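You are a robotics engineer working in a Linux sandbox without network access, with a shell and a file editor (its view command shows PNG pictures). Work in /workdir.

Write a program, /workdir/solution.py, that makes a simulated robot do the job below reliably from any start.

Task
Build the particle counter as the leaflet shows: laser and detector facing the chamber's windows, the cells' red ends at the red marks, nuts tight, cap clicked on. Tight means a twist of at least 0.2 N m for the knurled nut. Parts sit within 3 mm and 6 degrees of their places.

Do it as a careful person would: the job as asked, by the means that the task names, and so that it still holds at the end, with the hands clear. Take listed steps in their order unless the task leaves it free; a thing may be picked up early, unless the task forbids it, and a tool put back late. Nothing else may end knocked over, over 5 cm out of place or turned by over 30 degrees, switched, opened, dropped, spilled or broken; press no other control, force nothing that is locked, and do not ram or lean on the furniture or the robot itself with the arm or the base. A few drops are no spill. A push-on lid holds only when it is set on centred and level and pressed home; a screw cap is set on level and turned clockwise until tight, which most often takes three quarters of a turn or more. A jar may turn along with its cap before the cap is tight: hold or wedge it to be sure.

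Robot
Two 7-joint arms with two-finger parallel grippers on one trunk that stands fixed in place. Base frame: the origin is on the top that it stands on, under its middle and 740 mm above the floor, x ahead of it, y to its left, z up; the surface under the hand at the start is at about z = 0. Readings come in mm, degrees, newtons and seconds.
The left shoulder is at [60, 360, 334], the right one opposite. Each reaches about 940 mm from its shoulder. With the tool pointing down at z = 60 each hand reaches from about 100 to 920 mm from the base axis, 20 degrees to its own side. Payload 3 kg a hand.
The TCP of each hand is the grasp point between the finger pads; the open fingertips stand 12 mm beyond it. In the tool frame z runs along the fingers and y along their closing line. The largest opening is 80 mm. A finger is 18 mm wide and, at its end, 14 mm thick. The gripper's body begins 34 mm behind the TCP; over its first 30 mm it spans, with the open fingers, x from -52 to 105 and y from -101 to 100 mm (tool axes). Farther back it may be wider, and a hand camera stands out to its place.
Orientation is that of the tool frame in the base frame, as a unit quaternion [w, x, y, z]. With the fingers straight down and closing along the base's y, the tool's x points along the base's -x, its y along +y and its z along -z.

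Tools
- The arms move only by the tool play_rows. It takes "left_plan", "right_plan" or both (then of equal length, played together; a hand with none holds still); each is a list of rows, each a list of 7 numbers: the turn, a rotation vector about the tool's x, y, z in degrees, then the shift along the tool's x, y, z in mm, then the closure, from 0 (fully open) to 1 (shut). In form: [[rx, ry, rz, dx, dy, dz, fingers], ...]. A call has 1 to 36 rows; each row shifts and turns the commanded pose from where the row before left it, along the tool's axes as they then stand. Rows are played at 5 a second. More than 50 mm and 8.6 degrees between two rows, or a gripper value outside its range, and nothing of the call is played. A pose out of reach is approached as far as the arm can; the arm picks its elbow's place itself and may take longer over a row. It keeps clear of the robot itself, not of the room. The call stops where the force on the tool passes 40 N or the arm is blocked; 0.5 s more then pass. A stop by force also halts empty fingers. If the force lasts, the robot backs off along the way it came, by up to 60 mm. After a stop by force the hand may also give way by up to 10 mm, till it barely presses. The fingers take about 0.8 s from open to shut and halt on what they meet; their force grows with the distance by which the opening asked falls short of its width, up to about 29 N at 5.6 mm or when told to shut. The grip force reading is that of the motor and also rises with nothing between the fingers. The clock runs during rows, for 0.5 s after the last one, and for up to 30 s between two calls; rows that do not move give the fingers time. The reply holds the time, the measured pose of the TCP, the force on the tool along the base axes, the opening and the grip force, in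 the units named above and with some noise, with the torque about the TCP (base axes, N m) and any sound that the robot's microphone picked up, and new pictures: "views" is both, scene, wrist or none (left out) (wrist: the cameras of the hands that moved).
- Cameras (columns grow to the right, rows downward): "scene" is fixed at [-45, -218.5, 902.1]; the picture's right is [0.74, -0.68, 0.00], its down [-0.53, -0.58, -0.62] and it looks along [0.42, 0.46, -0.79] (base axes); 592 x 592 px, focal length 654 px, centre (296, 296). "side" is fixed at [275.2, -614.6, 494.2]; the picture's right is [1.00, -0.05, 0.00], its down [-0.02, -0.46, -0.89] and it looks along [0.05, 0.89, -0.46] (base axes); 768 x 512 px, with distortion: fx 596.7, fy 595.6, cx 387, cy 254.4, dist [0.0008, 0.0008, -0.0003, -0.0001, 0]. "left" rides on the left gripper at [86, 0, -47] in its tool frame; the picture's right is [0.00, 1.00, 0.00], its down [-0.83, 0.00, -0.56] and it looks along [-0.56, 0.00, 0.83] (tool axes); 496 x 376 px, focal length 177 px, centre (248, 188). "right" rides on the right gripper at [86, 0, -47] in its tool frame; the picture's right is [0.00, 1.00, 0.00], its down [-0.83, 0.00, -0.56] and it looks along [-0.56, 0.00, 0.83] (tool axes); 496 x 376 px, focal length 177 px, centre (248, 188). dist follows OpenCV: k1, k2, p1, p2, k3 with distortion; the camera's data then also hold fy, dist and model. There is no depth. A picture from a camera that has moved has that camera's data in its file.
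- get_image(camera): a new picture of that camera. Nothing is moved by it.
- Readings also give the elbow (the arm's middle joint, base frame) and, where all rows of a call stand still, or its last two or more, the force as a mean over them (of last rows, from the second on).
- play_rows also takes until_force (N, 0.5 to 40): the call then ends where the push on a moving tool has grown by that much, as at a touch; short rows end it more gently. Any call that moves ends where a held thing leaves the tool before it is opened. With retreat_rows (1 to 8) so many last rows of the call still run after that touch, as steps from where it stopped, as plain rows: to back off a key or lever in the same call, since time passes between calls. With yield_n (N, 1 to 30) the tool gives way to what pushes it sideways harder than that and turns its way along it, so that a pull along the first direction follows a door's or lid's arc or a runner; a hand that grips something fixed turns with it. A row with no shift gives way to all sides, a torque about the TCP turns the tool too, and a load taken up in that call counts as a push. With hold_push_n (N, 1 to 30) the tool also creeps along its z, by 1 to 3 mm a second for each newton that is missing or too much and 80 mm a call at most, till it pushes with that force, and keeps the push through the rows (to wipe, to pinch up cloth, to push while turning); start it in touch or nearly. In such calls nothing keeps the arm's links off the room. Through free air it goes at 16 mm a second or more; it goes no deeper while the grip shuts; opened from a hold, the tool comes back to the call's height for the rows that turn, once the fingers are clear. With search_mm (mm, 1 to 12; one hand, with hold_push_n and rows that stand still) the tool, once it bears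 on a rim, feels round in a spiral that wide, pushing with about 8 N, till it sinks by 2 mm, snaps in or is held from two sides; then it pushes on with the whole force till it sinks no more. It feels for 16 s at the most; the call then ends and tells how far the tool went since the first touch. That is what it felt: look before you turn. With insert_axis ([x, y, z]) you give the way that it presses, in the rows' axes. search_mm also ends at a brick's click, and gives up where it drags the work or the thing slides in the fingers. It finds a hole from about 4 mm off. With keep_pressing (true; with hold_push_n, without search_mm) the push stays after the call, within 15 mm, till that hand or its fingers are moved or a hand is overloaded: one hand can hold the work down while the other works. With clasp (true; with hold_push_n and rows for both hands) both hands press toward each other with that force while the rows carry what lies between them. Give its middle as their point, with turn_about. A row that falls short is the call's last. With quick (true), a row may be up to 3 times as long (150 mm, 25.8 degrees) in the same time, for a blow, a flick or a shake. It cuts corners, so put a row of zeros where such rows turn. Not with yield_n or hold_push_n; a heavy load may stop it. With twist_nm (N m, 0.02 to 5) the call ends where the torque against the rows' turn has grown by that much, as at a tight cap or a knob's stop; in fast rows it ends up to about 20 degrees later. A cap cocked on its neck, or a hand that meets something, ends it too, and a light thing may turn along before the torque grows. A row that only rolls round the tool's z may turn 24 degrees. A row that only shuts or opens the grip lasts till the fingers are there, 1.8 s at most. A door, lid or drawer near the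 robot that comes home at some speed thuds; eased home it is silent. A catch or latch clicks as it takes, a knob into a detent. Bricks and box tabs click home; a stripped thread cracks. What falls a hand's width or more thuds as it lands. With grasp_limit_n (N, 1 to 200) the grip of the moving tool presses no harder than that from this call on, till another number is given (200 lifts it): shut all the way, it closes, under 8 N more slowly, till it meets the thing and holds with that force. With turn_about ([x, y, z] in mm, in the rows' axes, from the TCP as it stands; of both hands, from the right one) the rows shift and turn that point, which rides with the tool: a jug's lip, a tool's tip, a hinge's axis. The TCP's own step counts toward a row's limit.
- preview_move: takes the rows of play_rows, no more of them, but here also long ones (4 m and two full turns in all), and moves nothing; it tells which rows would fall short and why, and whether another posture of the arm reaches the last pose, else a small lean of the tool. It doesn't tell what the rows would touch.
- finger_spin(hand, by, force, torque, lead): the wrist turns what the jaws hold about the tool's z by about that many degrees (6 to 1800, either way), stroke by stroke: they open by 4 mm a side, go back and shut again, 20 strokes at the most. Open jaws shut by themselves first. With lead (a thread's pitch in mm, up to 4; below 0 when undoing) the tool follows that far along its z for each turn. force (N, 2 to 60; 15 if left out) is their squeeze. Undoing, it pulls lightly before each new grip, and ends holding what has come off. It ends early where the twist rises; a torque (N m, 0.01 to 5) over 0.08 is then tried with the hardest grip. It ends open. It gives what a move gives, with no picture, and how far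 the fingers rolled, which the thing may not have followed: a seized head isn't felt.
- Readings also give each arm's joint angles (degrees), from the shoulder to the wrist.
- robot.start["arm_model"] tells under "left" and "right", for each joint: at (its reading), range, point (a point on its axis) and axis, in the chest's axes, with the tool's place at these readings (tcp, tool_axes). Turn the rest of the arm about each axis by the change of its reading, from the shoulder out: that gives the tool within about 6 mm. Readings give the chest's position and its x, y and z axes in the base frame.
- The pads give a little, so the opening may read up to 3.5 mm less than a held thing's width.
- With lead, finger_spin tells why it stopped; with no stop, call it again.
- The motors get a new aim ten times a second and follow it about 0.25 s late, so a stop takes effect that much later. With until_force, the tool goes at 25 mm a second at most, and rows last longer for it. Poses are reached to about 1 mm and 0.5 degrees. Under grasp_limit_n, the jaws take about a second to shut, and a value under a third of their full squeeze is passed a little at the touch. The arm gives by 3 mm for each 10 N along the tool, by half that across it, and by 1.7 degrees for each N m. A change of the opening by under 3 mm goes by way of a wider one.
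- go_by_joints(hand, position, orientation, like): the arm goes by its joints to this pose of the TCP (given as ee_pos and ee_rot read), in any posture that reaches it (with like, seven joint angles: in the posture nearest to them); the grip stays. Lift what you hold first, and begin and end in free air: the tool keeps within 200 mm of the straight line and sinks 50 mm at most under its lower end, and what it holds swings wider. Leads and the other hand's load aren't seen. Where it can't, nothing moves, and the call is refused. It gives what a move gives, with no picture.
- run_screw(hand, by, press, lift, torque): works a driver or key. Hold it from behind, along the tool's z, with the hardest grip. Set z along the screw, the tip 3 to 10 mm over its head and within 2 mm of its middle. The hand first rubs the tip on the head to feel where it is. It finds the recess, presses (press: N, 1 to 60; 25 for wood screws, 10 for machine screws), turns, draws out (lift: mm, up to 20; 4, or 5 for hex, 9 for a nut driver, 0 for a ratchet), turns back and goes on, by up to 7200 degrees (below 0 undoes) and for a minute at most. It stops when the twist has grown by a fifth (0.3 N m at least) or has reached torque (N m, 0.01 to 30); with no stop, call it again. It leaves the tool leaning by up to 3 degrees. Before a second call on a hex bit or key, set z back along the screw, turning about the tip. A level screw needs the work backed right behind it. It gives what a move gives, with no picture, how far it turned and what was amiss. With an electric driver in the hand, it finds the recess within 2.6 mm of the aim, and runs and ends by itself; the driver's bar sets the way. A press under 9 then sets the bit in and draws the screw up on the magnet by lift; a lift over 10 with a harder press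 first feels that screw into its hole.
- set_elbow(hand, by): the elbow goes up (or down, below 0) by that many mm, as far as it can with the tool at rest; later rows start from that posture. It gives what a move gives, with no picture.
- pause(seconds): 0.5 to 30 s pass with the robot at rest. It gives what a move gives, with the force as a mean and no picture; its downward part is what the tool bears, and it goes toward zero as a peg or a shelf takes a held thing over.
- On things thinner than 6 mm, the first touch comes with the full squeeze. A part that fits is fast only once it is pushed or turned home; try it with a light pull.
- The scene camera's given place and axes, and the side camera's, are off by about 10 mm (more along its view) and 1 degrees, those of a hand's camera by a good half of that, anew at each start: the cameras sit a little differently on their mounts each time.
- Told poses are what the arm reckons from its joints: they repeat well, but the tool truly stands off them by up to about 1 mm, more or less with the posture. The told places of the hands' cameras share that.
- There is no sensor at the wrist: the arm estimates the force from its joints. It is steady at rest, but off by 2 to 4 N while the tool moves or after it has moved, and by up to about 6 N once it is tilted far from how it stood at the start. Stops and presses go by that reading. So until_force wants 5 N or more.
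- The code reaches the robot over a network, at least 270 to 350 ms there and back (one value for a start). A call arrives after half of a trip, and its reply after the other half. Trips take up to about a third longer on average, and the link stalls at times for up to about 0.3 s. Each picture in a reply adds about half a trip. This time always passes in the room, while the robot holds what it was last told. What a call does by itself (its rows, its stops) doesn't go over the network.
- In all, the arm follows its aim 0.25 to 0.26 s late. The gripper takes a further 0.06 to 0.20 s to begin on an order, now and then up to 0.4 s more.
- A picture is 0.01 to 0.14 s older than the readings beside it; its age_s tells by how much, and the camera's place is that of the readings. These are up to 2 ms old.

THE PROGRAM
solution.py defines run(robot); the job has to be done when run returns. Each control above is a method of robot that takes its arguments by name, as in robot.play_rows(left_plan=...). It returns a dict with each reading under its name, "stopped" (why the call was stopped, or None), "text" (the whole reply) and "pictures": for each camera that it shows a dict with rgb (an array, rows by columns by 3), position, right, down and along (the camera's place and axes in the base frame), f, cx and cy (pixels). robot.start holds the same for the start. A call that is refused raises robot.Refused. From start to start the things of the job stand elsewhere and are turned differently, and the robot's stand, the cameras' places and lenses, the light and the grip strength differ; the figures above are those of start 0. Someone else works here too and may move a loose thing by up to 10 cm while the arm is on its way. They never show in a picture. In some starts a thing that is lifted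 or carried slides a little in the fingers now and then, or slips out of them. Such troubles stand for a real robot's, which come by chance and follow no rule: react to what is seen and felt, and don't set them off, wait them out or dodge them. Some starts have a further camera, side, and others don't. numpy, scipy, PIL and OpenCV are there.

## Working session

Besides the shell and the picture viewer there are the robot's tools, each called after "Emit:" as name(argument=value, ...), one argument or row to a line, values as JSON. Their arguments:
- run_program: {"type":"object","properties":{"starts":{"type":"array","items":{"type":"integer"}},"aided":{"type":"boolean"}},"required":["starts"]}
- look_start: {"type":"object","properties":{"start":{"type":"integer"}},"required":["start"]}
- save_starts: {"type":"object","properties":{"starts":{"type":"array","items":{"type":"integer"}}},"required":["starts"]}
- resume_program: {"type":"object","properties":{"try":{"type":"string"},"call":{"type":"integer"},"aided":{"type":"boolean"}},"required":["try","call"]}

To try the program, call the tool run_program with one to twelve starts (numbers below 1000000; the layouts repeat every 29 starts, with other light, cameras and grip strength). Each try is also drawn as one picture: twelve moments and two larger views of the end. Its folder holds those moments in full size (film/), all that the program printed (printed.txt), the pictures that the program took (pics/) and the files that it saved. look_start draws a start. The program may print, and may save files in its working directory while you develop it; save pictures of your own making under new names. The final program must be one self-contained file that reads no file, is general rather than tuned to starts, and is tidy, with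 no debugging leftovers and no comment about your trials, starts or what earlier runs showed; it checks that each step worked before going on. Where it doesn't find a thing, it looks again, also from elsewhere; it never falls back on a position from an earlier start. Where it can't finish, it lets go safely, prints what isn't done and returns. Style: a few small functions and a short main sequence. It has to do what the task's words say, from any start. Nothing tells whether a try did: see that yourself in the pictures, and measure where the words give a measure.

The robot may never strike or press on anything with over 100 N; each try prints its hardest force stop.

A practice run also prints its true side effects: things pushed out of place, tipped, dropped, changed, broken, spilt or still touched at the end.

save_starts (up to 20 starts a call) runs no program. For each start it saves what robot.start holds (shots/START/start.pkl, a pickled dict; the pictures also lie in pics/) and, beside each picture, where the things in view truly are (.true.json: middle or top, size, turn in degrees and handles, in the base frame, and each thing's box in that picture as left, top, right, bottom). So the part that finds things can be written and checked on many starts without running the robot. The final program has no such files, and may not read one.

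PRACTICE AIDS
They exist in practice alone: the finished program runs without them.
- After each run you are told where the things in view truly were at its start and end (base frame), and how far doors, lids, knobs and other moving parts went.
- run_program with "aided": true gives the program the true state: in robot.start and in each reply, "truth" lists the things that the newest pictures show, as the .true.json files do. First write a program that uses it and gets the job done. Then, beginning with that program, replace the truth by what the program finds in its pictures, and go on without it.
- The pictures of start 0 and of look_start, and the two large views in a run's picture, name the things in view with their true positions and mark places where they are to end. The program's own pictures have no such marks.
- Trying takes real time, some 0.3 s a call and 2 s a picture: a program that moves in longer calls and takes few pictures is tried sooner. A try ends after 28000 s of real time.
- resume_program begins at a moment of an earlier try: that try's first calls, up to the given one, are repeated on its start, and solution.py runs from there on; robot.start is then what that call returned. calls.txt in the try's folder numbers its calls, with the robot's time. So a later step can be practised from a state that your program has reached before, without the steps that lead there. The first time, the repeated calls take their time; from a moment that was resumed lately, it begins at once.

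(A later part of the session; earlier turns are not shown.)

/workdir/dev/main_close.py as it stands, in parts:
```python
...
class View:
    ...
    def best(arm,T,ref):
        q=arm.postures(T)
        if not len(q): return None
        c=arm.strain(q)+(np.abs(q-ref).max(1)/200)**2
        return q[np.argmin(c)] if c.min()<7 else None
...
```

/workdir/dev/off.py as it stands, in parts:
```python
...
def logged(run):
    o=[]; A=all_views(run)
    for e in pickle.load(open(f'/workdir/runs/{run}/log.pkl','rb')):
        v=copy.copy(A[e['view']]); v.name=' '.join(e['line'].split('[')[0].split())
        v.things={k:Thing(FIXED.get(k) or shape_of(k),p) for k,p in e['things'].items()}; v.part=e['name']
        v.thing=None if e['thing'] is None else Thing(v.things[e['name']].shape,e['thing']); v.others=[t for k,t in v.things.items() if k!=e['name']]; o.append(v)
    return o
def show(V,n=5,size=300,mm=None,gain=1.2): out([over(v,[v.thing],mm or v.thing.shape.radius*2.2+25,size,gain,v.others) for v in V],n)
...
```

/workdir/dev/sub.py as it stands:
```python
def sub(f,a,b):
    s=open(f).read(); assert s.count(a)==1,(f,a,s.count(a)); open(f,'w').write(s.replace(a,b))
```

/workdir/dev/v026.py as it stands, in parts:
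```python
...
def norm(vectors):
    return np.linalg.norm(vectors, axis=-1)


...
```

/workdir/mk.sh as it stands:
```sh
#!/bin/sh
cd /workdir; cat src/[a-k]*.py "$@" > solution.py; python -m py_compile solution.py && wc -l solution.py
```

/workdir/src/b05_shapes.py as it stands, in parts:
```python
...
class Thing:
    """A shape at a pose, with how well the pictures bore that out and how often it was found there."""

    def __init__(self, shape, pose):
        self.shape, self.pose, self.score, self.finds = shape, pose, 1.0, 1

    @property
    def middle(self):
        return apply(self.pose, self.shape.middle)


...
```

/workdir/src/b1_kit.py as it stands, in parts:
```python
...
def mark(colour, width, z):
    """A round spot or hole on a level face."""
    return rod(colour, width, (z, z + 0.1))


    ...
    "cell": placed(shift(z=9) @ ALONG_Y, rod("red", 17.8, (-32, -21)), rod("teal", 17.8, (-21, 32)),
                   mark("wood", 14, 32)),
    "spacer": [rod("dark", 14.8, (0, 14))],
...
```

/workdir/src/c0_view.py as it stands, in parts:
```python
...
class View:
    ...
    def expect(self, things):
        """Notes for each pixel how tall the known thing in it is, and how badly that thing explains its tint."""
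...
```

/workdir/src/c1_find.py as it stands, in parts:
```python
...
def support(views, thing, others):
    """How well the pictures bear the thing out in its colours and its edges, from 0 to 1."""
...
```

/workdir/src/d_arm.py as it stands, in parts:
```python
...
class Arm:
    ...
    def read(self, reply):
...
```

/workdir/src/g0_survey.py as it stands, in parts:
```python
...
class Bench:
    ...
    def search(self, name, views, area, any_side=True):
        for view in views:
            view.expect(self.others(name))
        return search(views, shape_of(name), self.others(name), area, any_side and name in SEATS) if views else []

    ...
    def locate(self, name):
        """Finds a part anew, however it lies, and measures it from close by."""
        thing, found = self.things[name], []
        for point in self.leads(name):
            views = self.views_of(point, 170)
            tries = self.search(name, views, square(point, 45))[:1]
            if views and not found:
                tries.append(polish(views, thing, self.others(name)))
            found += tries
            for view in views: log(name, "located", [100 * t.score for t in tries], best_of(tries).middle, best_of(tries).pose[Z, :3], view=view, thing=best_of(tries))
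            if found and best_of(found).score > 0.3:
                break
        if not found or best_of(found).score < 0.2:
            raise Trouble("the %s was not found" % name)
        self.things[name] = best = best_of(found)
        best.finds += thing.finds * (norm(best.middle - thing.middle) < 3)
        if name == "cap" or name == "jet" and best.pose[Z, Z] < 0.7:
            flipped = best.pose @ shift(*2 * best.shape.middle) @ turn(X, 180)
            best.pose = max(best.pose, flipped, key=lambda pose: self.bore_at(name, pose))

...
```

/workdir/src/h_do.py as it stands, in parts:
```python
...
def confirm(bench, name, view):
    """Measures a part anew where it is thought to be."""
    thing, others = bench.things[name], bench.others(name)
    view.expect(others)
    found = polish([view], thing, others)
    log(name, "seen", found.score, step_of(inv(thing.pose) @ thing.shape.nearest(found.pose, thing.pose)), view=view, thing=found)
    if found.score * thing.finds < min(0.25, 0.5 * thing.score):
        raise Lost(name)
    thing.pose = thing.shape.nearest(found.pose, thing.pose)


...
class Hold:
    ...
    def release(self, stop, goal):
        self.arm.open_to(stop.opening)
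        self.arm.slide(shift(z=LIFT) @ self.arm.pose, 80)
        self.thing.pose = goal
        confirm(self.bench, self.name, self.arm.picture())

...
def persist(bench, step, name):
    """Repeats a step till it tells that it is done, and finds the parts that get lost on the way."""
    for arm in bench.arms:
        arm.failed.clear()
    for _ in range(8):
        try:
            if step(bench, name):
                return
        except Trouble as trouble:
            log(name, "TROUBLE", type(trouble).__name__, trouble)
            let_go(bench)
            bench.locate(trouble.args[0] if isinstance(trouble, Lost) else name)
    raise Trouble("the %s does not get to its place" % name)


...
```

```bash
cd /workdir && dev/L 039_start102 550 2000 "head pan\| cell " | cut -c1-110 | tail -70
```

```text
611 cap right down None [-0.1 -0.1 -0.9 0.2 -0.2 0.2] slant -0.91
613 cap shut -1.10 [-0.2 -0.1 -0.9 0.2 -0.2 0.2] [-2.2 -1.6 1.7]
621 cap in hand 0.30 0.42 0.42 [0.1 0 0.4 0 -0.2 0]
626 cap lowered F [-0.1 0.3 2.1] [-0.8 -0.4 3.2] 
      > the right tool went since the first touch: [0, 0.5, -0.7]
      > heard: snap
628 cap pressed it sank and bears again, or is held from [0.1 0.9 1.1] [-1.2 -1.2 2.8] 
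633 cap seen 0.59 [-0.7 0.6 0 0 0 -0.3]
633 cap DONE install
708 spacer 1 plan left 3.37 13.88 5.68
724 spacer 1 seen 0.40 [-0.5 0.4 0 0 0 0.2]
728 spacer 1 left down None [-0.1 0.6 -0.1 0 0 0.1] slant -0.57
729 spacer 1 shut -2.10 [-0.1 0.5 -0.1 -0.1 0 0] [-1.5 1.7 -1.0]
738 spacer 1 in hand 0.01 0.04 0.15 [-1.3 0.6 1.3 0 -7.5 0]
738 spacer 1 SLID
746 spacer 1 in hand 0.16 0.16 0.31 [1.5 0 0.2 0 10.4 0]
746 spacer 1 SLID
753 spacer 1 in hand 0.02 0.02 0.02 [-0.3 0 0.6 0 1.9 0]
758 spacer 1 lowered F [0.3 -0.1 -3.0] [-0.2 1.9 3.2] 
763 spacer 1 seen 0.03 [0 -0.9 1.1 3.4 0 0]
784 spacer 1 located [66.8 65.9] [347.6 -172.2 7.4] [0 1.0 0]
784 PLACED
784 spacer 1 no plan
784 spacer 1 plan left 0.73 3.26 18.88
827 spacer 1 seen 0.55 [0.1 0 -0.3 0 -0.8 0]
830 spacer 1 left down None [0.3 0.3 0 0.2 0 -0.2] slant -0.91
832 spacer 1 shut -1.60 [0.4 0.3 -0.1 0.2 0 -0.2] [-0.7 0.2 0.5]
842 spacer 1 in hand 0.17 0.24 0.24 [-0.6 0 0.7 0 -0.7 0]
847 spacer 1 lowered None [0 -0.4 -4.2] [-1.8 0.2 3.0] 
851 spacer 1 seen -0.26 [0 0 0 0 0 0]
851 spacer 1 TROUBLE Lost spacer 1
872 spacer 1 located [64.8 -28.4] [323.2 -173.1 7.4] [0 1.0 0]
872 spacer 1 no plan
872 spacer 1 plan right 1.86 2.41 5.33
898 spacer 1 seen 0.55 [-0.6 0 0.3 0 0.7 0]
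901 spacer 1 right down None [0.1 -0.9 -0.4 0 0 -0.2] slant -0.82
902 spacer 1 shut -1.60 [0.5 -0.9 -0.2 0 0 -0.2] [-0.4 -0.5 0.7]
913 spacer 1 in hand 0.02 0.03 0.17 [-1.5 0 0 0 -7.8 0]
913 spacer 1 SLID
916 spacer 1 in hand 0.28 0.32 0.32 [1.4 0 -1.1 0 2.8 0]
921 spacer 1 lowered None [0 0.3 -4.3] [-1.9 1.3 1.4] 
925 spacer 1 seen -0.27 [0 0 0 0 0 0]
925 spacer 1 TROUBLE Lost spacer 1
943 spacer 1 located [66.5 54.8] [229.8 -53.0 7.4] [0 1.0 0]
943 spacer 1 no plan
943 nut 2 plan left 0.01 0.47 0.48
960 nut 2 seen 0.71 [-0.1 0.2 0 0 0 0.2]
963 nut 2 left down None [-0.3 0.1 0.1 -0.1 0 0.1] slant -1.00
965 nut 2 shut -1.00 [-0.2 0.1 0 -0.1 0 0.1] [0.4 0.6 0.3]
969 nut 2 in hand 0.40 0.60 0.60 [1.6 0 -1.7 0 2.9 0]
974 nut 2 lowered F [-0.1 -0.1 -0.2] [-0.1 1.2 -0.1] 
978 nut 2 seen 0.69 [0.2 0 0 0 0 -0.1]
978 spacer 1 no plan
978 spacer 1 plan right 1.86 4.30 4.68
1003 spacer 1 seen 0.59 [0 0 0.4 0 0.6 0]
1007 spacer 1 right down None [0.1 0.2 0.3 0.1 0 0.2] slant -0.82
1008 spacer 1 shut -1.60 [0 0.1 0.2 0.1 0 0.2] [-1.3 1.1 2.2]
1019 spacer 1 in hand 0.01 0.04 0.09 [-2.9 0.1 1.7 0 -9.6 0]
1024 spacer 1 lowered F [0.4 0 -3.0] [-3.3 -2.1 1.1] 
1028 spacer 1 seen 0.00 [1.5 -2.7 0 0 0 0.1]
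1028 spacer 1 TROUBLE Lost spacer 1
1046 spacer 1 located [74.5 71.9] [229.9 -34.8 7.0] [0 0 1.0]
1046 spacer 1 plan right 0.36 0.40 0.62
1052 spacer 1 seen 0.66 [0 -0.7 0 0 0 0]
1055 spacer 1 right down None [0.6 -0.5 0.2 0 -0.3 -0.2] slant -1.00
1057 spacer 1 shut -1.00 [0.5 -0.4 0.1 0 -0.3 -0.2] [-0.9 0.1 -0.2]
1062 spacer 1 in hand 0.42 0.59 0.59 [-1.5 0 0.9 0 3.0 0]
1067 spacer 1 lowered F [-0.2 0.4 -0.1] [-3.4 0.1 1.0] 
1071 spacer 1 seen 0.59 [0.2 0 0 0 0 0.4]
1071 spacer 1 DONE install
```

```bash
cd /workdir && sed -i 's/    for _ in range(8):\n        try/XX/' src/h_do.py && python - <<'EOF'
exec(open('/workdir/dev/sub.py').read())
sub('src/h_do.py','''    for _ in range(8):
        try:''','''    for _ in range(12):
        try:''')
EOF
./mk.sh dev/logger.py
```

```text
1934 solution.py
```

Emit:
run_program(
  starts=[94,111,114,115,133,92],
)

```text
start 94: the program ran to its end; ended at 1681 s after 781 calls; force stops 0; side effects: none; picture: runs/040_start94/film.png
truly, at the start (base frame, mm): focusing lens middle [355.0, 481.0, 31.0], turned -90.0 degrees; aperture plate middle [355.0, 427.0, 31.0], turned -90.0 degrees; shaping lens middle [355.0, 373.0, 31.0], turned -90.0 degrees; beam stop middle [355.0, 508.0, 31.0], turned -90.0 degrees; collecting lens middle [355.0, 400.0, 31.0], turned -90.0 degrees; detector plate middle [355.0, 454.0, 31.0], turned -90.0 degrees; laser module middle [388.0, 622.0, 18.0], turned -43.0 degrees; scattering chamber middle [565.0, 495.0, 23.0], turned 51.0 degrees; sheath sleeve middle [281.0, 351.0, 12.0], turned -148.0 degrees; sample jet middle [338.0, 24.0, 28.0], turned -127.0 degrees; exhaust capsule middle [220.0, 436.0, 28.0], turned 47.0 degrees; air pump middle [135.0, -69.0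, 22.0], turned -117.0 degrees; battery cell middle [159.0, -172.0, 9.0], turned -96.0 degrees; battery cell middle [255.0, -229.0, 9.0], turned -125.0 degrees; spacer sleeve middle [140.0, 192.0, 7.0], turned 147.0 degrees; spacer sleeve middle [172.0, 329.0, 7.0], turned -75.0 degrees
truly, at the end (base frame, mm): focusing lens middle [420.0, 229.0, 29.0], turned 90.0 degrees; aperture plate middle [420.0, 206.0, 29.0], turned -89.0 degrees; shaping lens middle [420.0, 184.0, 29.0], turned -90.0 degrees; beam stop middle [420.0, 94.0, 29.0], turned 91.0 degrees; collecting lens middle [420.0, 68.0, 29.0], turned -89.0 degrees; detector plate middle [420.0, 38.0, 29.0], turned -90.0 degrees; laser module middle [420.0, 264.0, 26.0], turned -90.0 degrees; scattering chamber middle [420.0, 140.0, 31.0], turned 90.0 degrees; sheath sleeve middle [421.0, 140.0, 54.0], turned -148.0 degrees; sample jet middle [421.0, 140.0, 71.0], turned -112.0 degrees; exhaust capsule middle [326.0, 148.0, 36.0], turned -147.0 degrees; air pump middle [327.0, 190.0, 30.0], turned -90.0 degrees; battery cell middle [345.0, 257.0, 17.0], turned -90.0 degrees; battery cell middle [309.0, 256.0, 17.0], turned -90.0 degrees; spacer sleeve middle [327.0, 98.0, 15.0], turned 71.0 degrees; spacer sleeve middle [327.0, 22.0, 15.0], turned 120.0 degrees
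real 1186 s, cpu 210 s

start 111: the program ran to its end; ended at 1491 s after 627 calls; force stops 0; side effects: none; picture: runs/040_start111/film.png
truly, at the start (base frame, mm): focusing lens middle [379.0, 263.0, 31.0], turned -95.0 degrees; aperture plate middle [375.0, 209.0, 31.0], turned -95.0 degrees; shaping lens middle [370.0, 156.0, 31.0], turned -95.0 degrees; beam stop middle [381.0, 290.0, 31.0], turned -95.0 degrees; collecting lens middle [373.0, 182.0, 31.0], turned -95.0 degrees; detector plate middle [377.0, 236.0, 31.0], turned -95.0 degrees; laser module middle [407.0, 427.0, 18.0], turned -112.0 degrees; scattering chamber middle [183.0, 183.0, 23.0], turned -29.0 degrees; sheath sleeve middle [530.0, 207.0, 12.0], turned 1.0 degrees; sample jet middle [451.0, 190.0, 20.0], turned -17.0 degrees; exhaust capsule middle [243.0, 175.0, 28.0], turned -102.0 degrees; air pump middle [487.0, -116.0, 22.0], turned 64.0 degrees; battery cell middle [325.0, -326.0, 13.0], turned 18.0 degrees; battery cell middle [401.0, -406.0, 9.0], turned 70.0 degrees; spacer sleeve middle [485.0, -199.0, 7.0], turned -87.0 degrees; spacer sleeve middle [357.0, -393.0, 7.0], turned 160.0 degrees
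truly, at the end (base frame, mm): focusing lens middle [420.0, 28.0, 29.0], turned -90.0 degrees; aperture plate middle [420.0, 6.0, 29.0], turned -90.0 degrees; shaping lens middle [420.0, -16.0, 29.0], turned -90.0 degrees; beam stop middle [420.0, -106.0, 29.0], turned -90.0 degrees; collecting lens middle [420.0, -132.0, 29.0], turned -89.0 degrees; detector plate middle [420.0, -162.0, 29.0], turned -90.0 degrees; laser module middle [420.0, 64.0, 26.0], turned -90.0 degrees; scattering chamber middle [420.0, -61.0, 31.0], turned -90.0 degrees; sheath sleeve middle [420.0, -61.0, 54.0], turned -14.0 degrees; sample jet middle [420.0, -60.0, 71.0], turned -61.0 degrees; exhaust capsule middle [327.0, -52.0, 36.0], turned -102.0 degrees; air pump middle [327.0, -10.0, 30.0], turned -89.0 degrees; battery cell middle [309.0, 58.0, 17.0], turned -90.0 degrees; battery cell middle [345.0, 56.0, 17.0], turned -90.0 degrees; spacer sleeve middle [327.0, -178.0, 15.0], turned -117.0 degrees; spacer sleeve middle [327.0, -102.0, 15.0], turned -124.0 degrees
real 1039 s, cpu 147 s

start 114: the program ran to its end; ended at 1803 s after 806 calls; force stops 0; side effects: none; picture: runs/040_start114/film.png
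truly, at the start (base frame, mm): focusing lens middle [291.0, 402.0, 31.0], turned -54.0 degrees; aperture plate middle [324.0, 359.0, 31.0], turned -54.0 degrees; shaping lens middle [356.0, 315.0, 31.0], turned -54.0 degrees; beam stop middle [275.0, 424.0, 31.0], turned -54.0 degrees; collecting lens middle [340.0, 337.0, 31.0], turned -54.0 degrees; detector plate middle [307.0, 381.0, 31.0], turned -54.0 degrees; laser module middle [194.0, 288.0, 18.0], turned 156.0 degrees; scattering chamber middle [198.0, 371.0, 23.0], turned 161.0 degrees; sheath sleeve middle [482.0, 180.0, 12.0], turned 39.0 degrees; sample jet middle [360.0, 93.0, 28.0], turned -139.0 degrees; exhaust capsule middle [340.0, -42.0, 36.0], turned 49.0 degrees; air pump middle [483.0, 36.0, 22.0], turned 39.0 degrees; battery cell middle [146.0, -227.0, 9.0], turned -134.0 degrees; battery cell middle [382.0, -276.0, 9.0], turned 137.0 degrees; spacer sleeve middle [268.0, 57.0, 7.0], turned -57.0 degrees; spacer sleeve middle [207.0, 73.0, 7.0], turned -26.0 degrees
truly, at the end (base frame, mm): 
real 1226 s, cpu 215 s

start 115: the program ran to its end; ended at 1447 s after 616 calls; force stops 0; side effects: none; picture: runs/040_start115/film.png
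truly, at the start (base frame, mm): focusing lens middle [371.0, 289.0, 31.0], turned -93.0 degrees; aperture plate middle [369.0, 235.0, 31.0], turned -93.0 degrees; shaping lens middle [366.0, 181.0, 31.0], turned -93.0 degrees; beam stop middle [373.0, 316.0, 31.0], turned -93.0 degrees; collecting lens middle [368.0, 208.0, 31.0], turned -93.0 degrees; detector plate middle [370.0, 262.0, 31.0], turned -93.0 degrees; laser module middle [107.0, -51.0, 18.0], turned -146.0 degrees; scattering chamber middle [288.0, 314.0, 23.0], turned 19.0 degrees; sheath sleeve middle [272.0, 140.0, 12.0], turned 131.0 degrees; sample jet middle [251.0, -55.0, 20.0], turned -65.0 degrees; exhaust capsule middle [436.0, -77.0, 35.0], turned 147.0 degrees; air pump middle [296.0, -444.0, 22.0], turned 92.0 degrees; battery cell middle [343.0, -379.0, 9.0], turned 126.0 degrees; battery cell middle [312.0, -242.0, 9.0], turned -40.0 degrees; spacer sleeve middle [208.0, -132.0, 7.0], turned 39.0 degrees; spacer sleeve middle [401.0, -239.0, 7.0], turned 176.0 degrees
truly, at the end (base frame, mm): focusing lens middle [420.0, 28.0, 29.0], turned -90.0 degrees; aperture plate middle [420.0, 6.0, 29.0], turned -90.0 degrees; shaping lens middle [420.0, -16.0, 29.0], turned -90.0 degrees; beam stop middle [420.0, -106.0, 29.0], turned -90.0 degrees; collecting lens middle [420.0, -132.0, 29.0], turned -89.0 degrees; detector plate middle [420.0, -162.0, 29.0], turned -90.0 degrees; laser module middle [420.0, 64.0, 26.0], turned -89.0 degrees; scattering chamber middle [420.0, -61.0, 31.0], turned -90.0 degrees; sheath sleeve middle [420.0, -61.0, 54.0], turned 116.0 degrees; sample jet middle [421.0, -61.0, 71.0], turned -79.0 degrees; exhaust capsule middle [327.0, -52.0, 36.0],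 turned 132.0 degrees; air pump middle [327.0, -10.0, 30.0], turned -90.0 degrees; battery cell middle [345.0, 56.0, 17.0], turned -90.0 degrees; battery cell middle [309.0, 56.0, 17.0], turned -90.0 degrees; spacer sleeve middle [327.0, -178.0, 15.0], turned 68.0 degrees; spacer sleeve middle [327.0, -102.0, 15.0], turned -154.0 degrees
real 1015 s, cpu 133 s

start 133: the program ran to its end; ended at 1491 s after 659 calls; force stops 0; side effects: none; picture: runs/040_start133/film.png
truly, at the start (base frame, mm): focusing lens middle [307.0, 302.0, 31.0], turned -95.0 degrees; aperture plate middle [303.0, 249.0, 31.0], turned -95.0 degrees; shaping lens middle [298.0, 195.0, 31.0], turned -95.0 degrees; beam stop middle [309.0, 329.0, 31.0], turned -95.0 degrees; collecting lens middle [300.0, 222.0, 31.0], turned -95.0 degrees; detector plate middle [305.0, 275.0, 31.0], turned -95.0 degrees; laser module middle [215.0, -36.0, 18.0], turned -159.0 degrees; scattering chamber middle [210.0, 323.0, 23.0], turned 29.0 degrees; sheath sleeve middle [524.0, 197.0, 12.0], turned -93.0 degrees; sample jet middle [449.0, -110.0, 28.0], turned -4.0 degrees; exhaust capsule middle [413.0, -148.0, 37.0], turned 72.0 degrees; air pump middle [539.0, -322.0, 22.0], turned 64.0 degrees; battery cell middle [363.0, -317.0, 9.0], turned 12.0 degrees; battery cell middle [343.0, -395.0, 9.0], turned 58.0 degrees; spacer sleeve middle [375.0, 195.0, 7.0], turned 154.0 degrees; spacer sleeve middle [270.0, 143.0, 7.0], turned 117.0 degrees
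truly, at the end (base frame, mm): focusing lens middle [420.0, 28.0, 29.0], turned -90.0 degrees; aperture plate middle [420.0, 6.0, 29.0], turned -90.0 degrees; shaping lens middle [420.0, -16.0, 29.0], turned -90.0 degrees; beam stop middle [420.0, -106.0, 29.0], turned -90.0 degrees; collecting lens middle [420.0, -132.0, 29.0], turned -90.0 degrees; detector plate middle [420.0, -162.0, 29.0], turned -90.0 degrees; laser module middle [420.0, 64.0, 26.0], turned -90.0 degrees; scattering chamber middle [420.0, -61.0, 31.0], turned 90.0 degrees; sheath sleeve middle [421.0, -60.0, 54.0], turned -48.0 degrees; sample jet middle [421.0, -60.0, 71.0], turned 33.0 degrees; exhaust capsule middle [328.0, -52.0, 36.0], turned 86.0 degrees; air pump middle [327.0, -10.0, 30.0], turned -90.0 degrees; battery cell middle [309.0, 57.0, 17.0], turned -90.0 degrees; battery cell middle [344.0, 57.0, 17.0], turned -90.0 degrees; spacer sleeve middle [327.0, -178.0, 15.0], turned 96.0 degrees; spacer sleeve middle [327.0, -102.0, 15.0], turned 57.0 degrees
real 1063 s, cpu 141 s

start 92: the program ran to its end; ended at 990 s after 420 calls; force stops 0; side effects: none; picture: runs/040_start92/film.png
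truly, at the start (base frame, mm): focusing lens middle [280.0, 305.0, 31.0], turned -99.0 degrees; aperture plate middle [272.0, 252.0, 31.0], turned -99.0 degrees; shaping lens middle [264.0, 198.0, 31.0], turned -99.0 degrees; beam stop middle [284.0, 332.0, 31.0], turned -99.0 degrees; collecting lens middle [268.0, 225.0, 31.0], turned -99.0 degrees; detector plate middle [276.0, 278.0, 31.0], turned -99.0 degrees; laser module middle [201.0, 376.0, 18.0], turned 93.0 degrees; scattering chamber middle [436.0, 321.0, 23.0], turned -98.0 degrees; sheath sleeve middle [445.0, 101.0, 12.0], turned -107.0 degrees; sample jet middle [462.0, 259.0, 20.0], turned 110.0 degrees; exhaust capsule middle [442.0, -36.0, 28.0], turned -47.0 degrees; air pump middle [391.0, -272.0, 22.0], turned -171.0 degrees; battery cell middle [109.0, -205.0, 9.0], turned -166.0 degrees; battery cell middle [228.0, -300.0, 16.0], turned 86.0 degrees; spacer sleeve middle [138.0, -64.0, 7.0], turned 167.0 degrees; spacer sleeve middle [92.0, 139.0, 7.0], turned -135.0 degrees
truly, at the end (base frame, mm): focusing lens middle [370.0, 78.0, 29.0], turned -90.0 degrees; aperture plate middle [370.0, 56.0, 29.0], turned -89.0 degrees; shaping lens middle [370.0, 34.0, 29.0], turned -90.0 degrees; beam stop middle [370.0, -56.0, 29.0], turned -90.0 degrees; collecting lens middle [370.0, -82.0, 29.0], turned -90.0 degrees; detector plate middle [370.0, -112.0, 29.0], turned -90.0 degrees; laser module middle [370.0, 114.0, 26.0], turned -90.0 degrees; scattering chamber middle [370.0, -11.0, 31.0], turned -90.0 degrees; sheath sleeve middle [371.0, -10.0, 54.0], turned -92.0 degrees; sample jet middle [371.0, -10.0, 71.0], turned 139.0 degrees; exhaust capsule middle [442.0, -36.0, 28.0],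 turned -47.0 degrees; air pump middle [391.0, -272.0, 22.0], turned -171.0 degrees; battery cell middle [295.0, 106.0, 17.0], turned -90.0 degrees; battery cell middle [451.0, -386.0, 33.0], turned 161.0 degrees; spacer sleeve middle [138.0, -64.0, 7.0], turned 167.0 degrees; spacer sleeve middle [92.0, 139.0, 7.0], turned -135.0 degrees
Not done: cell 2, spacer 1, spacer 2, capsule, pump, board, nut 1, nut 2 (the cell 2 does not get to its place).
real 841 s, cpu 241 s
```

```bash
cd /workdir; dev/E runs/040_start{94,111,114,115,133}; dev/L 040_start92 600 1000 "head pan" | cut -c1-120 | head -50
```

```text
== runs/040_start94 refused 12
357 green lens SLID|656 spacer 2 no plan|
== runs/040_start111 refused 0
353 red lens SLID|385 blue lens SLID|417 green lens SLID|478 yellow lens SLID|792 board TROUBLE Lost board|879 nut 1 SLID|894 nut 1 pressed sank [0.7 2.6 1.7|
== runs/040_start114 refused 1
211 pump TROUBLE Lost pump|320 laser SLID|323 laser SLID|382 STOPPED right [49.0 38.0 10.0 85.0 -8.0 58.0 -64.0|382 red lens not in the hand -34.00|382 red lens TROUBLE Lost red lens|400 red lens no plan|443 red lens not in the hand -42.00|443 red lens TROUBLE Lost red lens|459 red lens no plan|512 red lens no plan|729 jet TROUBLE Lost jet|755 jet end 0.67 True|765 jet end 0.02 True|801 jet TROUBLE Lost jet|1093 nut 1 SLID|
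== runs/040_start115 refused 2

== runs/040_start133 refused 1
163 jet not in the hand -13.40|163 jet TROUBLE Lost jet|352 red lens SLID|453 purple lens pressed sank [-0.4 -0.8 0.0|795 board no plan|824 board SLID|890 nut 1 SLID|1263 nut 2 SLID|1276 nut 2 pressed sank [0.9 1.0 1.7|
610 cell 1 located [58.5 -14.5] [110.4 -204.5 8.9] [0 0 1.0]
610 cell 1 plan left 2.08 4.99 7.68
626 cell 1 seen 0.77 [-0.5 -0.8 0 0 0 -0.4]
629 cell 1 left down None [-0.2 -0.6 0.3 -0.1 -0.1 0] slant -0.82
630 cell 1 shut -0.90 [-0.2 -0.6 0.2 -0.1 -0.1 0] [-0.2 -0.2 -0.4]
638 cell 1 in hand 0.59 0.68 0.68 [-0.2 -0.1 0 0 2.3 -0.1]
643 cell 1 lowered F [-0.1 0.6 -0.2] [-0.4 0.1 1.6] 
648 cell 1 seen 0.73 [0.5 0.6 0 0 0 -0.3]
648 cell 1 DONE install
648 cell 2 no plan
648 cell 2 plan right 0.98 10.40 2.38
689 cell 2 seen 0.62 [-0.4 -0.5 0 0 0 0]
692 cell 2 right down None [0.5 0.4 0.5 0.1 -0.1 0] slant -0.57
694 cell 2 shut -0.30 [0.2 0.4 0.5 0.2 -0.2 -0.1] [0.3 3.1 -0.3]
705 cell 2 in hand 0.55 0.63 0.63 [-1.0 0.1 0.4 0 0.2 0]
710 cell 2 lowered F [0.3 0.3 0.1] [-0.1 -0.7 1.3] 
714 cell 2 seen 0.48 [0 0 -0.2 0 0.4 0]
714 cell 2 plan right 3.90 6.26 7.06
724 cell 2 seen 0.01 [-0.4 0 -0.6 0 -0.4 0]
724 cell 2 TROUBLE Lost cell 2
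741 cell 2 located [58.2 55.7] [450.5 -385.4 32.0] [0 -1.0 0]
741 cell 2 plan right 3.90 5.63 6.86
748 cell 2 seen 0.01 [0.1 0 -0.3 0 -0.4 0]
748 cell 2 TROUBLE Lost cell 2
765 cell 2 located [57.9 57.7] [450.5 -385.3 32.0] [0 -1.0 0]
765 cell 2 plan right 3.90 5.66 6.86
773 cell 2 seen 0.01 [-0.1 0 -0.5 0 -0.4 0]
773 cell 2 TROUBLE Lost cell 2
789 cell 2 located [60.4 59.1] [450.4 -385.2 32.0] [0 -1.0 0]
789 cell 2 plan right 3.90 5.71 6.86
797 cell 2 seen -0.01 [0.5 0 -0.6 0 -0.1 0]
797 cell 2 TROUBLE Lost cell 2
814 cell 2 located [59.5 60.1] [450.4 -385.2 32.0] [0 -1.0 0]
814 cell 2 plan right 3.90 5.74 6.86
822 cell 2 seen -0.00 [0.3 0 -0.3 0 0.1 0]
822 cell 2 TROUBLE Lost cell 2
838 cell 2 located [60.9 60.5] [450.5 -385.4 32.0] [0 -1.0 0]
838 cell 2 plan right 3.90 5.75 6.86
846 cell 2 seen -0.00 [0.1 0 -0.5 0 0.1 0]
846 cell 2 TROUBLE Lost cell 2
863 cell 2 located [59.9 59.8] [450.3 -385.4 32.0] [0 -1.0 0]
863 cell 2 plan right 3.90 5.66 6.86
871 cell 2 seen 0.01 [0.3 0 -0.3 0 0.5 0]
871 cell 2 TROUBLE Lost cell 2
888 cell 2 located [59.9 60.4] [450.4 -385.4 32.0] [0 -1.0 0]
888 cell 2 plan right 3.90 5.70 6.86
895 cell 2 seen -0.00 [0.5 0 -0.2 0 -0.5 0]
895 cell 2 TROUBLE Lost cell 2
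912 cell 2 located [61.3 61.0] [450.4 -385.4 32.0] [0 -1.0 0]
912 cell 2 plan right 3.90 5.62 6.86
```

View /workdir/runs/040_start114/film.png

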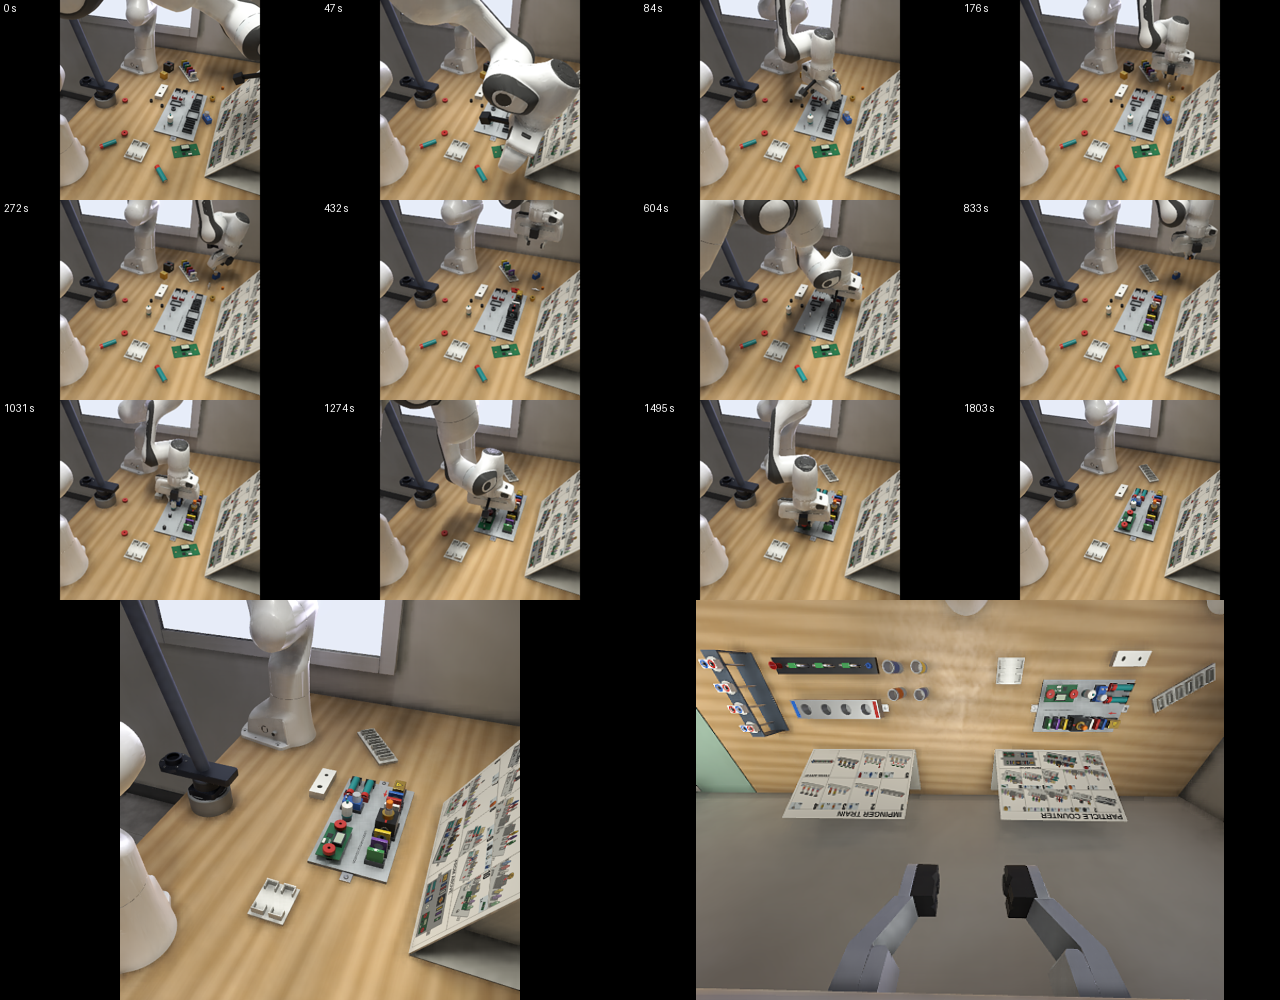

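```bash
cd /workdir && rm -f v/s.png; cat > dev/t51.py <<'EOF'
exec(open('/workdir/dev/off.py').read())
import re
W=[]
for a in sys.argv[1:]:
    run,pat,*n=a.split(':'); W+=[v for v in logged(run) if re.search(pat,v.name) and v.thing is not None][:int(n[0]) if n else 15]
for v in W: v.expect(v.others); print(v.name,'%.2f'%support([v],v.thing,v.others),np.round(v.thing.support,2),end=' | ')
show(W,5,280)
EOF
python dev/t51.py "040_start92:^(714|724|741) cell 2" "040_start114:^(211 pump|729 jet|801 jet)" "040_start111:^792 board" "035_start105:^(158 chamber|390 red)" "035_start108:^354 laser" "035_start109:^806 spacer"
```

```text
714 cell 2 seen 0.48 0.48 [0.24 0.58] | 724 cell 2 seen 0.01 0.01 [-0.37  0.18] | 741 cell 2 located 0.57 [0.41 0.64] | 741 cell 2 located 0.53 [0.26 0.65] | 741 cell 2 located 0.59 [0.33 0.7 ] | 211 pump seen -0.06 -0.06 [-0.47  0.11] | 729 jet seen -0.32 -0.21 [-0.84  0.06] | 801 jet seen 0.20 0.19 [0.57 0.16] | 792 board seen -0.24 -0.24 [-0.83  0.01] | 158 chamber seen -0.25 -0.25 [-0.85  0.  ] | 390 red lens seen 0.42 0.42 [0.57 0.36] | 354 laser seen 0.07 0.60 [0.68 0.56] | 806 spacer 2 seen 0.07 0.49 [0.26 0.59] | 
```

View /workdir/v/s.png

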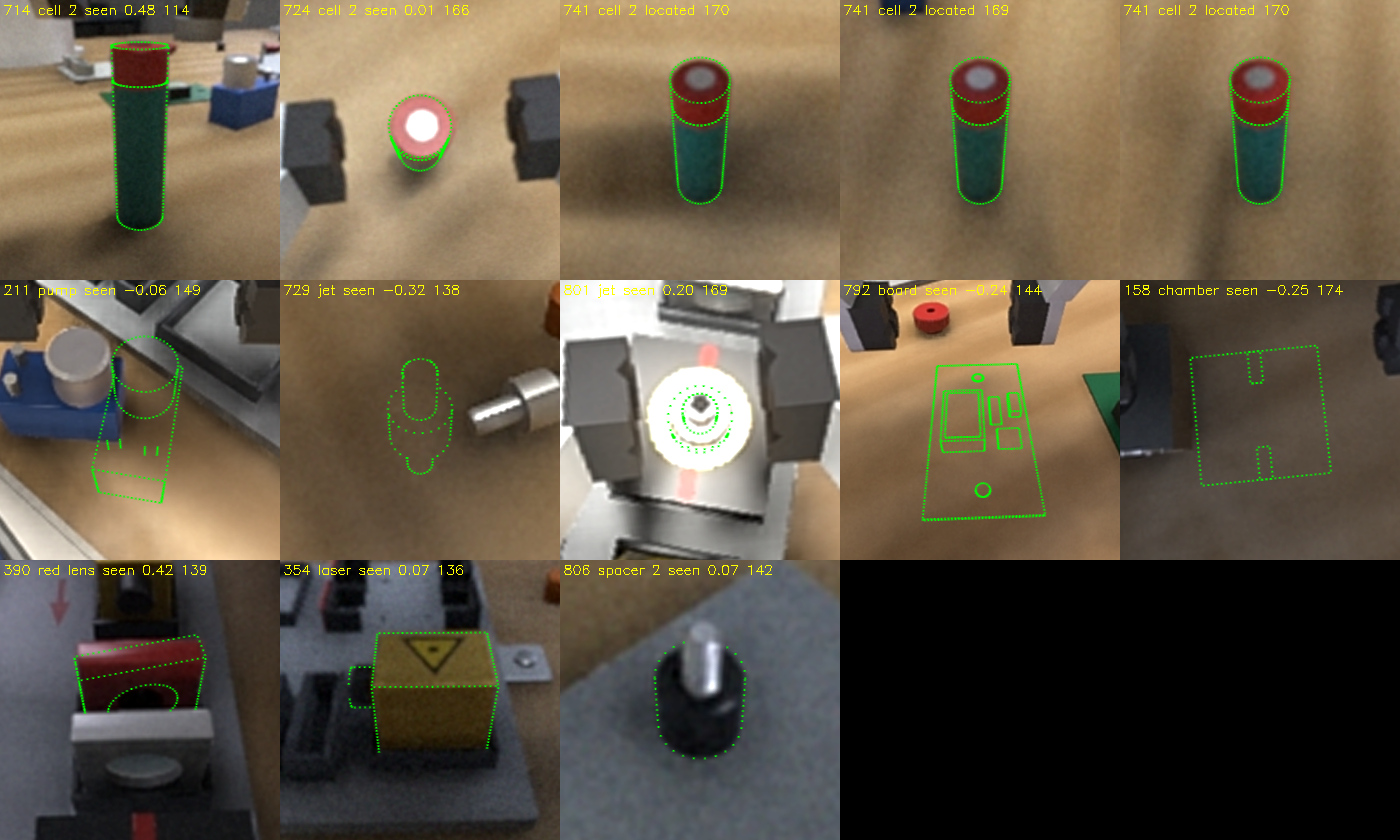

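```bash
cd /workdir && python - <<'EOF'
exec(open('/workdir/dev/sub.py').read())
sub('src/h_do.py','if found.score * thing.finds < min(0.25, 0.5 * thing.score):','if found.score + 0.15 * thing.refound < min(0.25, 0.5 * thing.score):')
sub('src/b05_shapes.py','self.score, self.finds = shape, pose, 1.0, 1','self.score, self.refound = shape, pose, 1.0, 0')
sub('src/b05_shapes.py','how often it was found there','how often it was found there again')
sub('src/g0_survey.py','best.finds += thing.finds * (norm(best.middle - thing.middle) < 3)','best.refound = thing.refound + 1 if norm(best.middle - thing.middle) < 3 else 0')
sub('src/h_do.py','        self.thing.pose = goal\n','        self.thing.pose, self.thing.refound = goal, 0\n')
sub('src/b1_kit.py','''                   mark("wood", 14, 32)),''','''                   mark("wood", 14, 32), mark("any", 9, -32.1)),''')
EOF
python dev/t51.py "040_start92:^(714|724|741) cell 2"; ./mk.sh dev/logger.py
```

```text
714 cell 2 seen 0.48 0.43 [0.21 0.53] | 724 cell 2 seen 0.01 0.08 [-0.23  0.21] | 741 cell 2 located 0.54 [0.37 0.61] | 741 cell 2 located 0.53 [0.32 0.62] | 741 cell 2 located 0.60 [0.43 0.67] | 1934 solution.py
```

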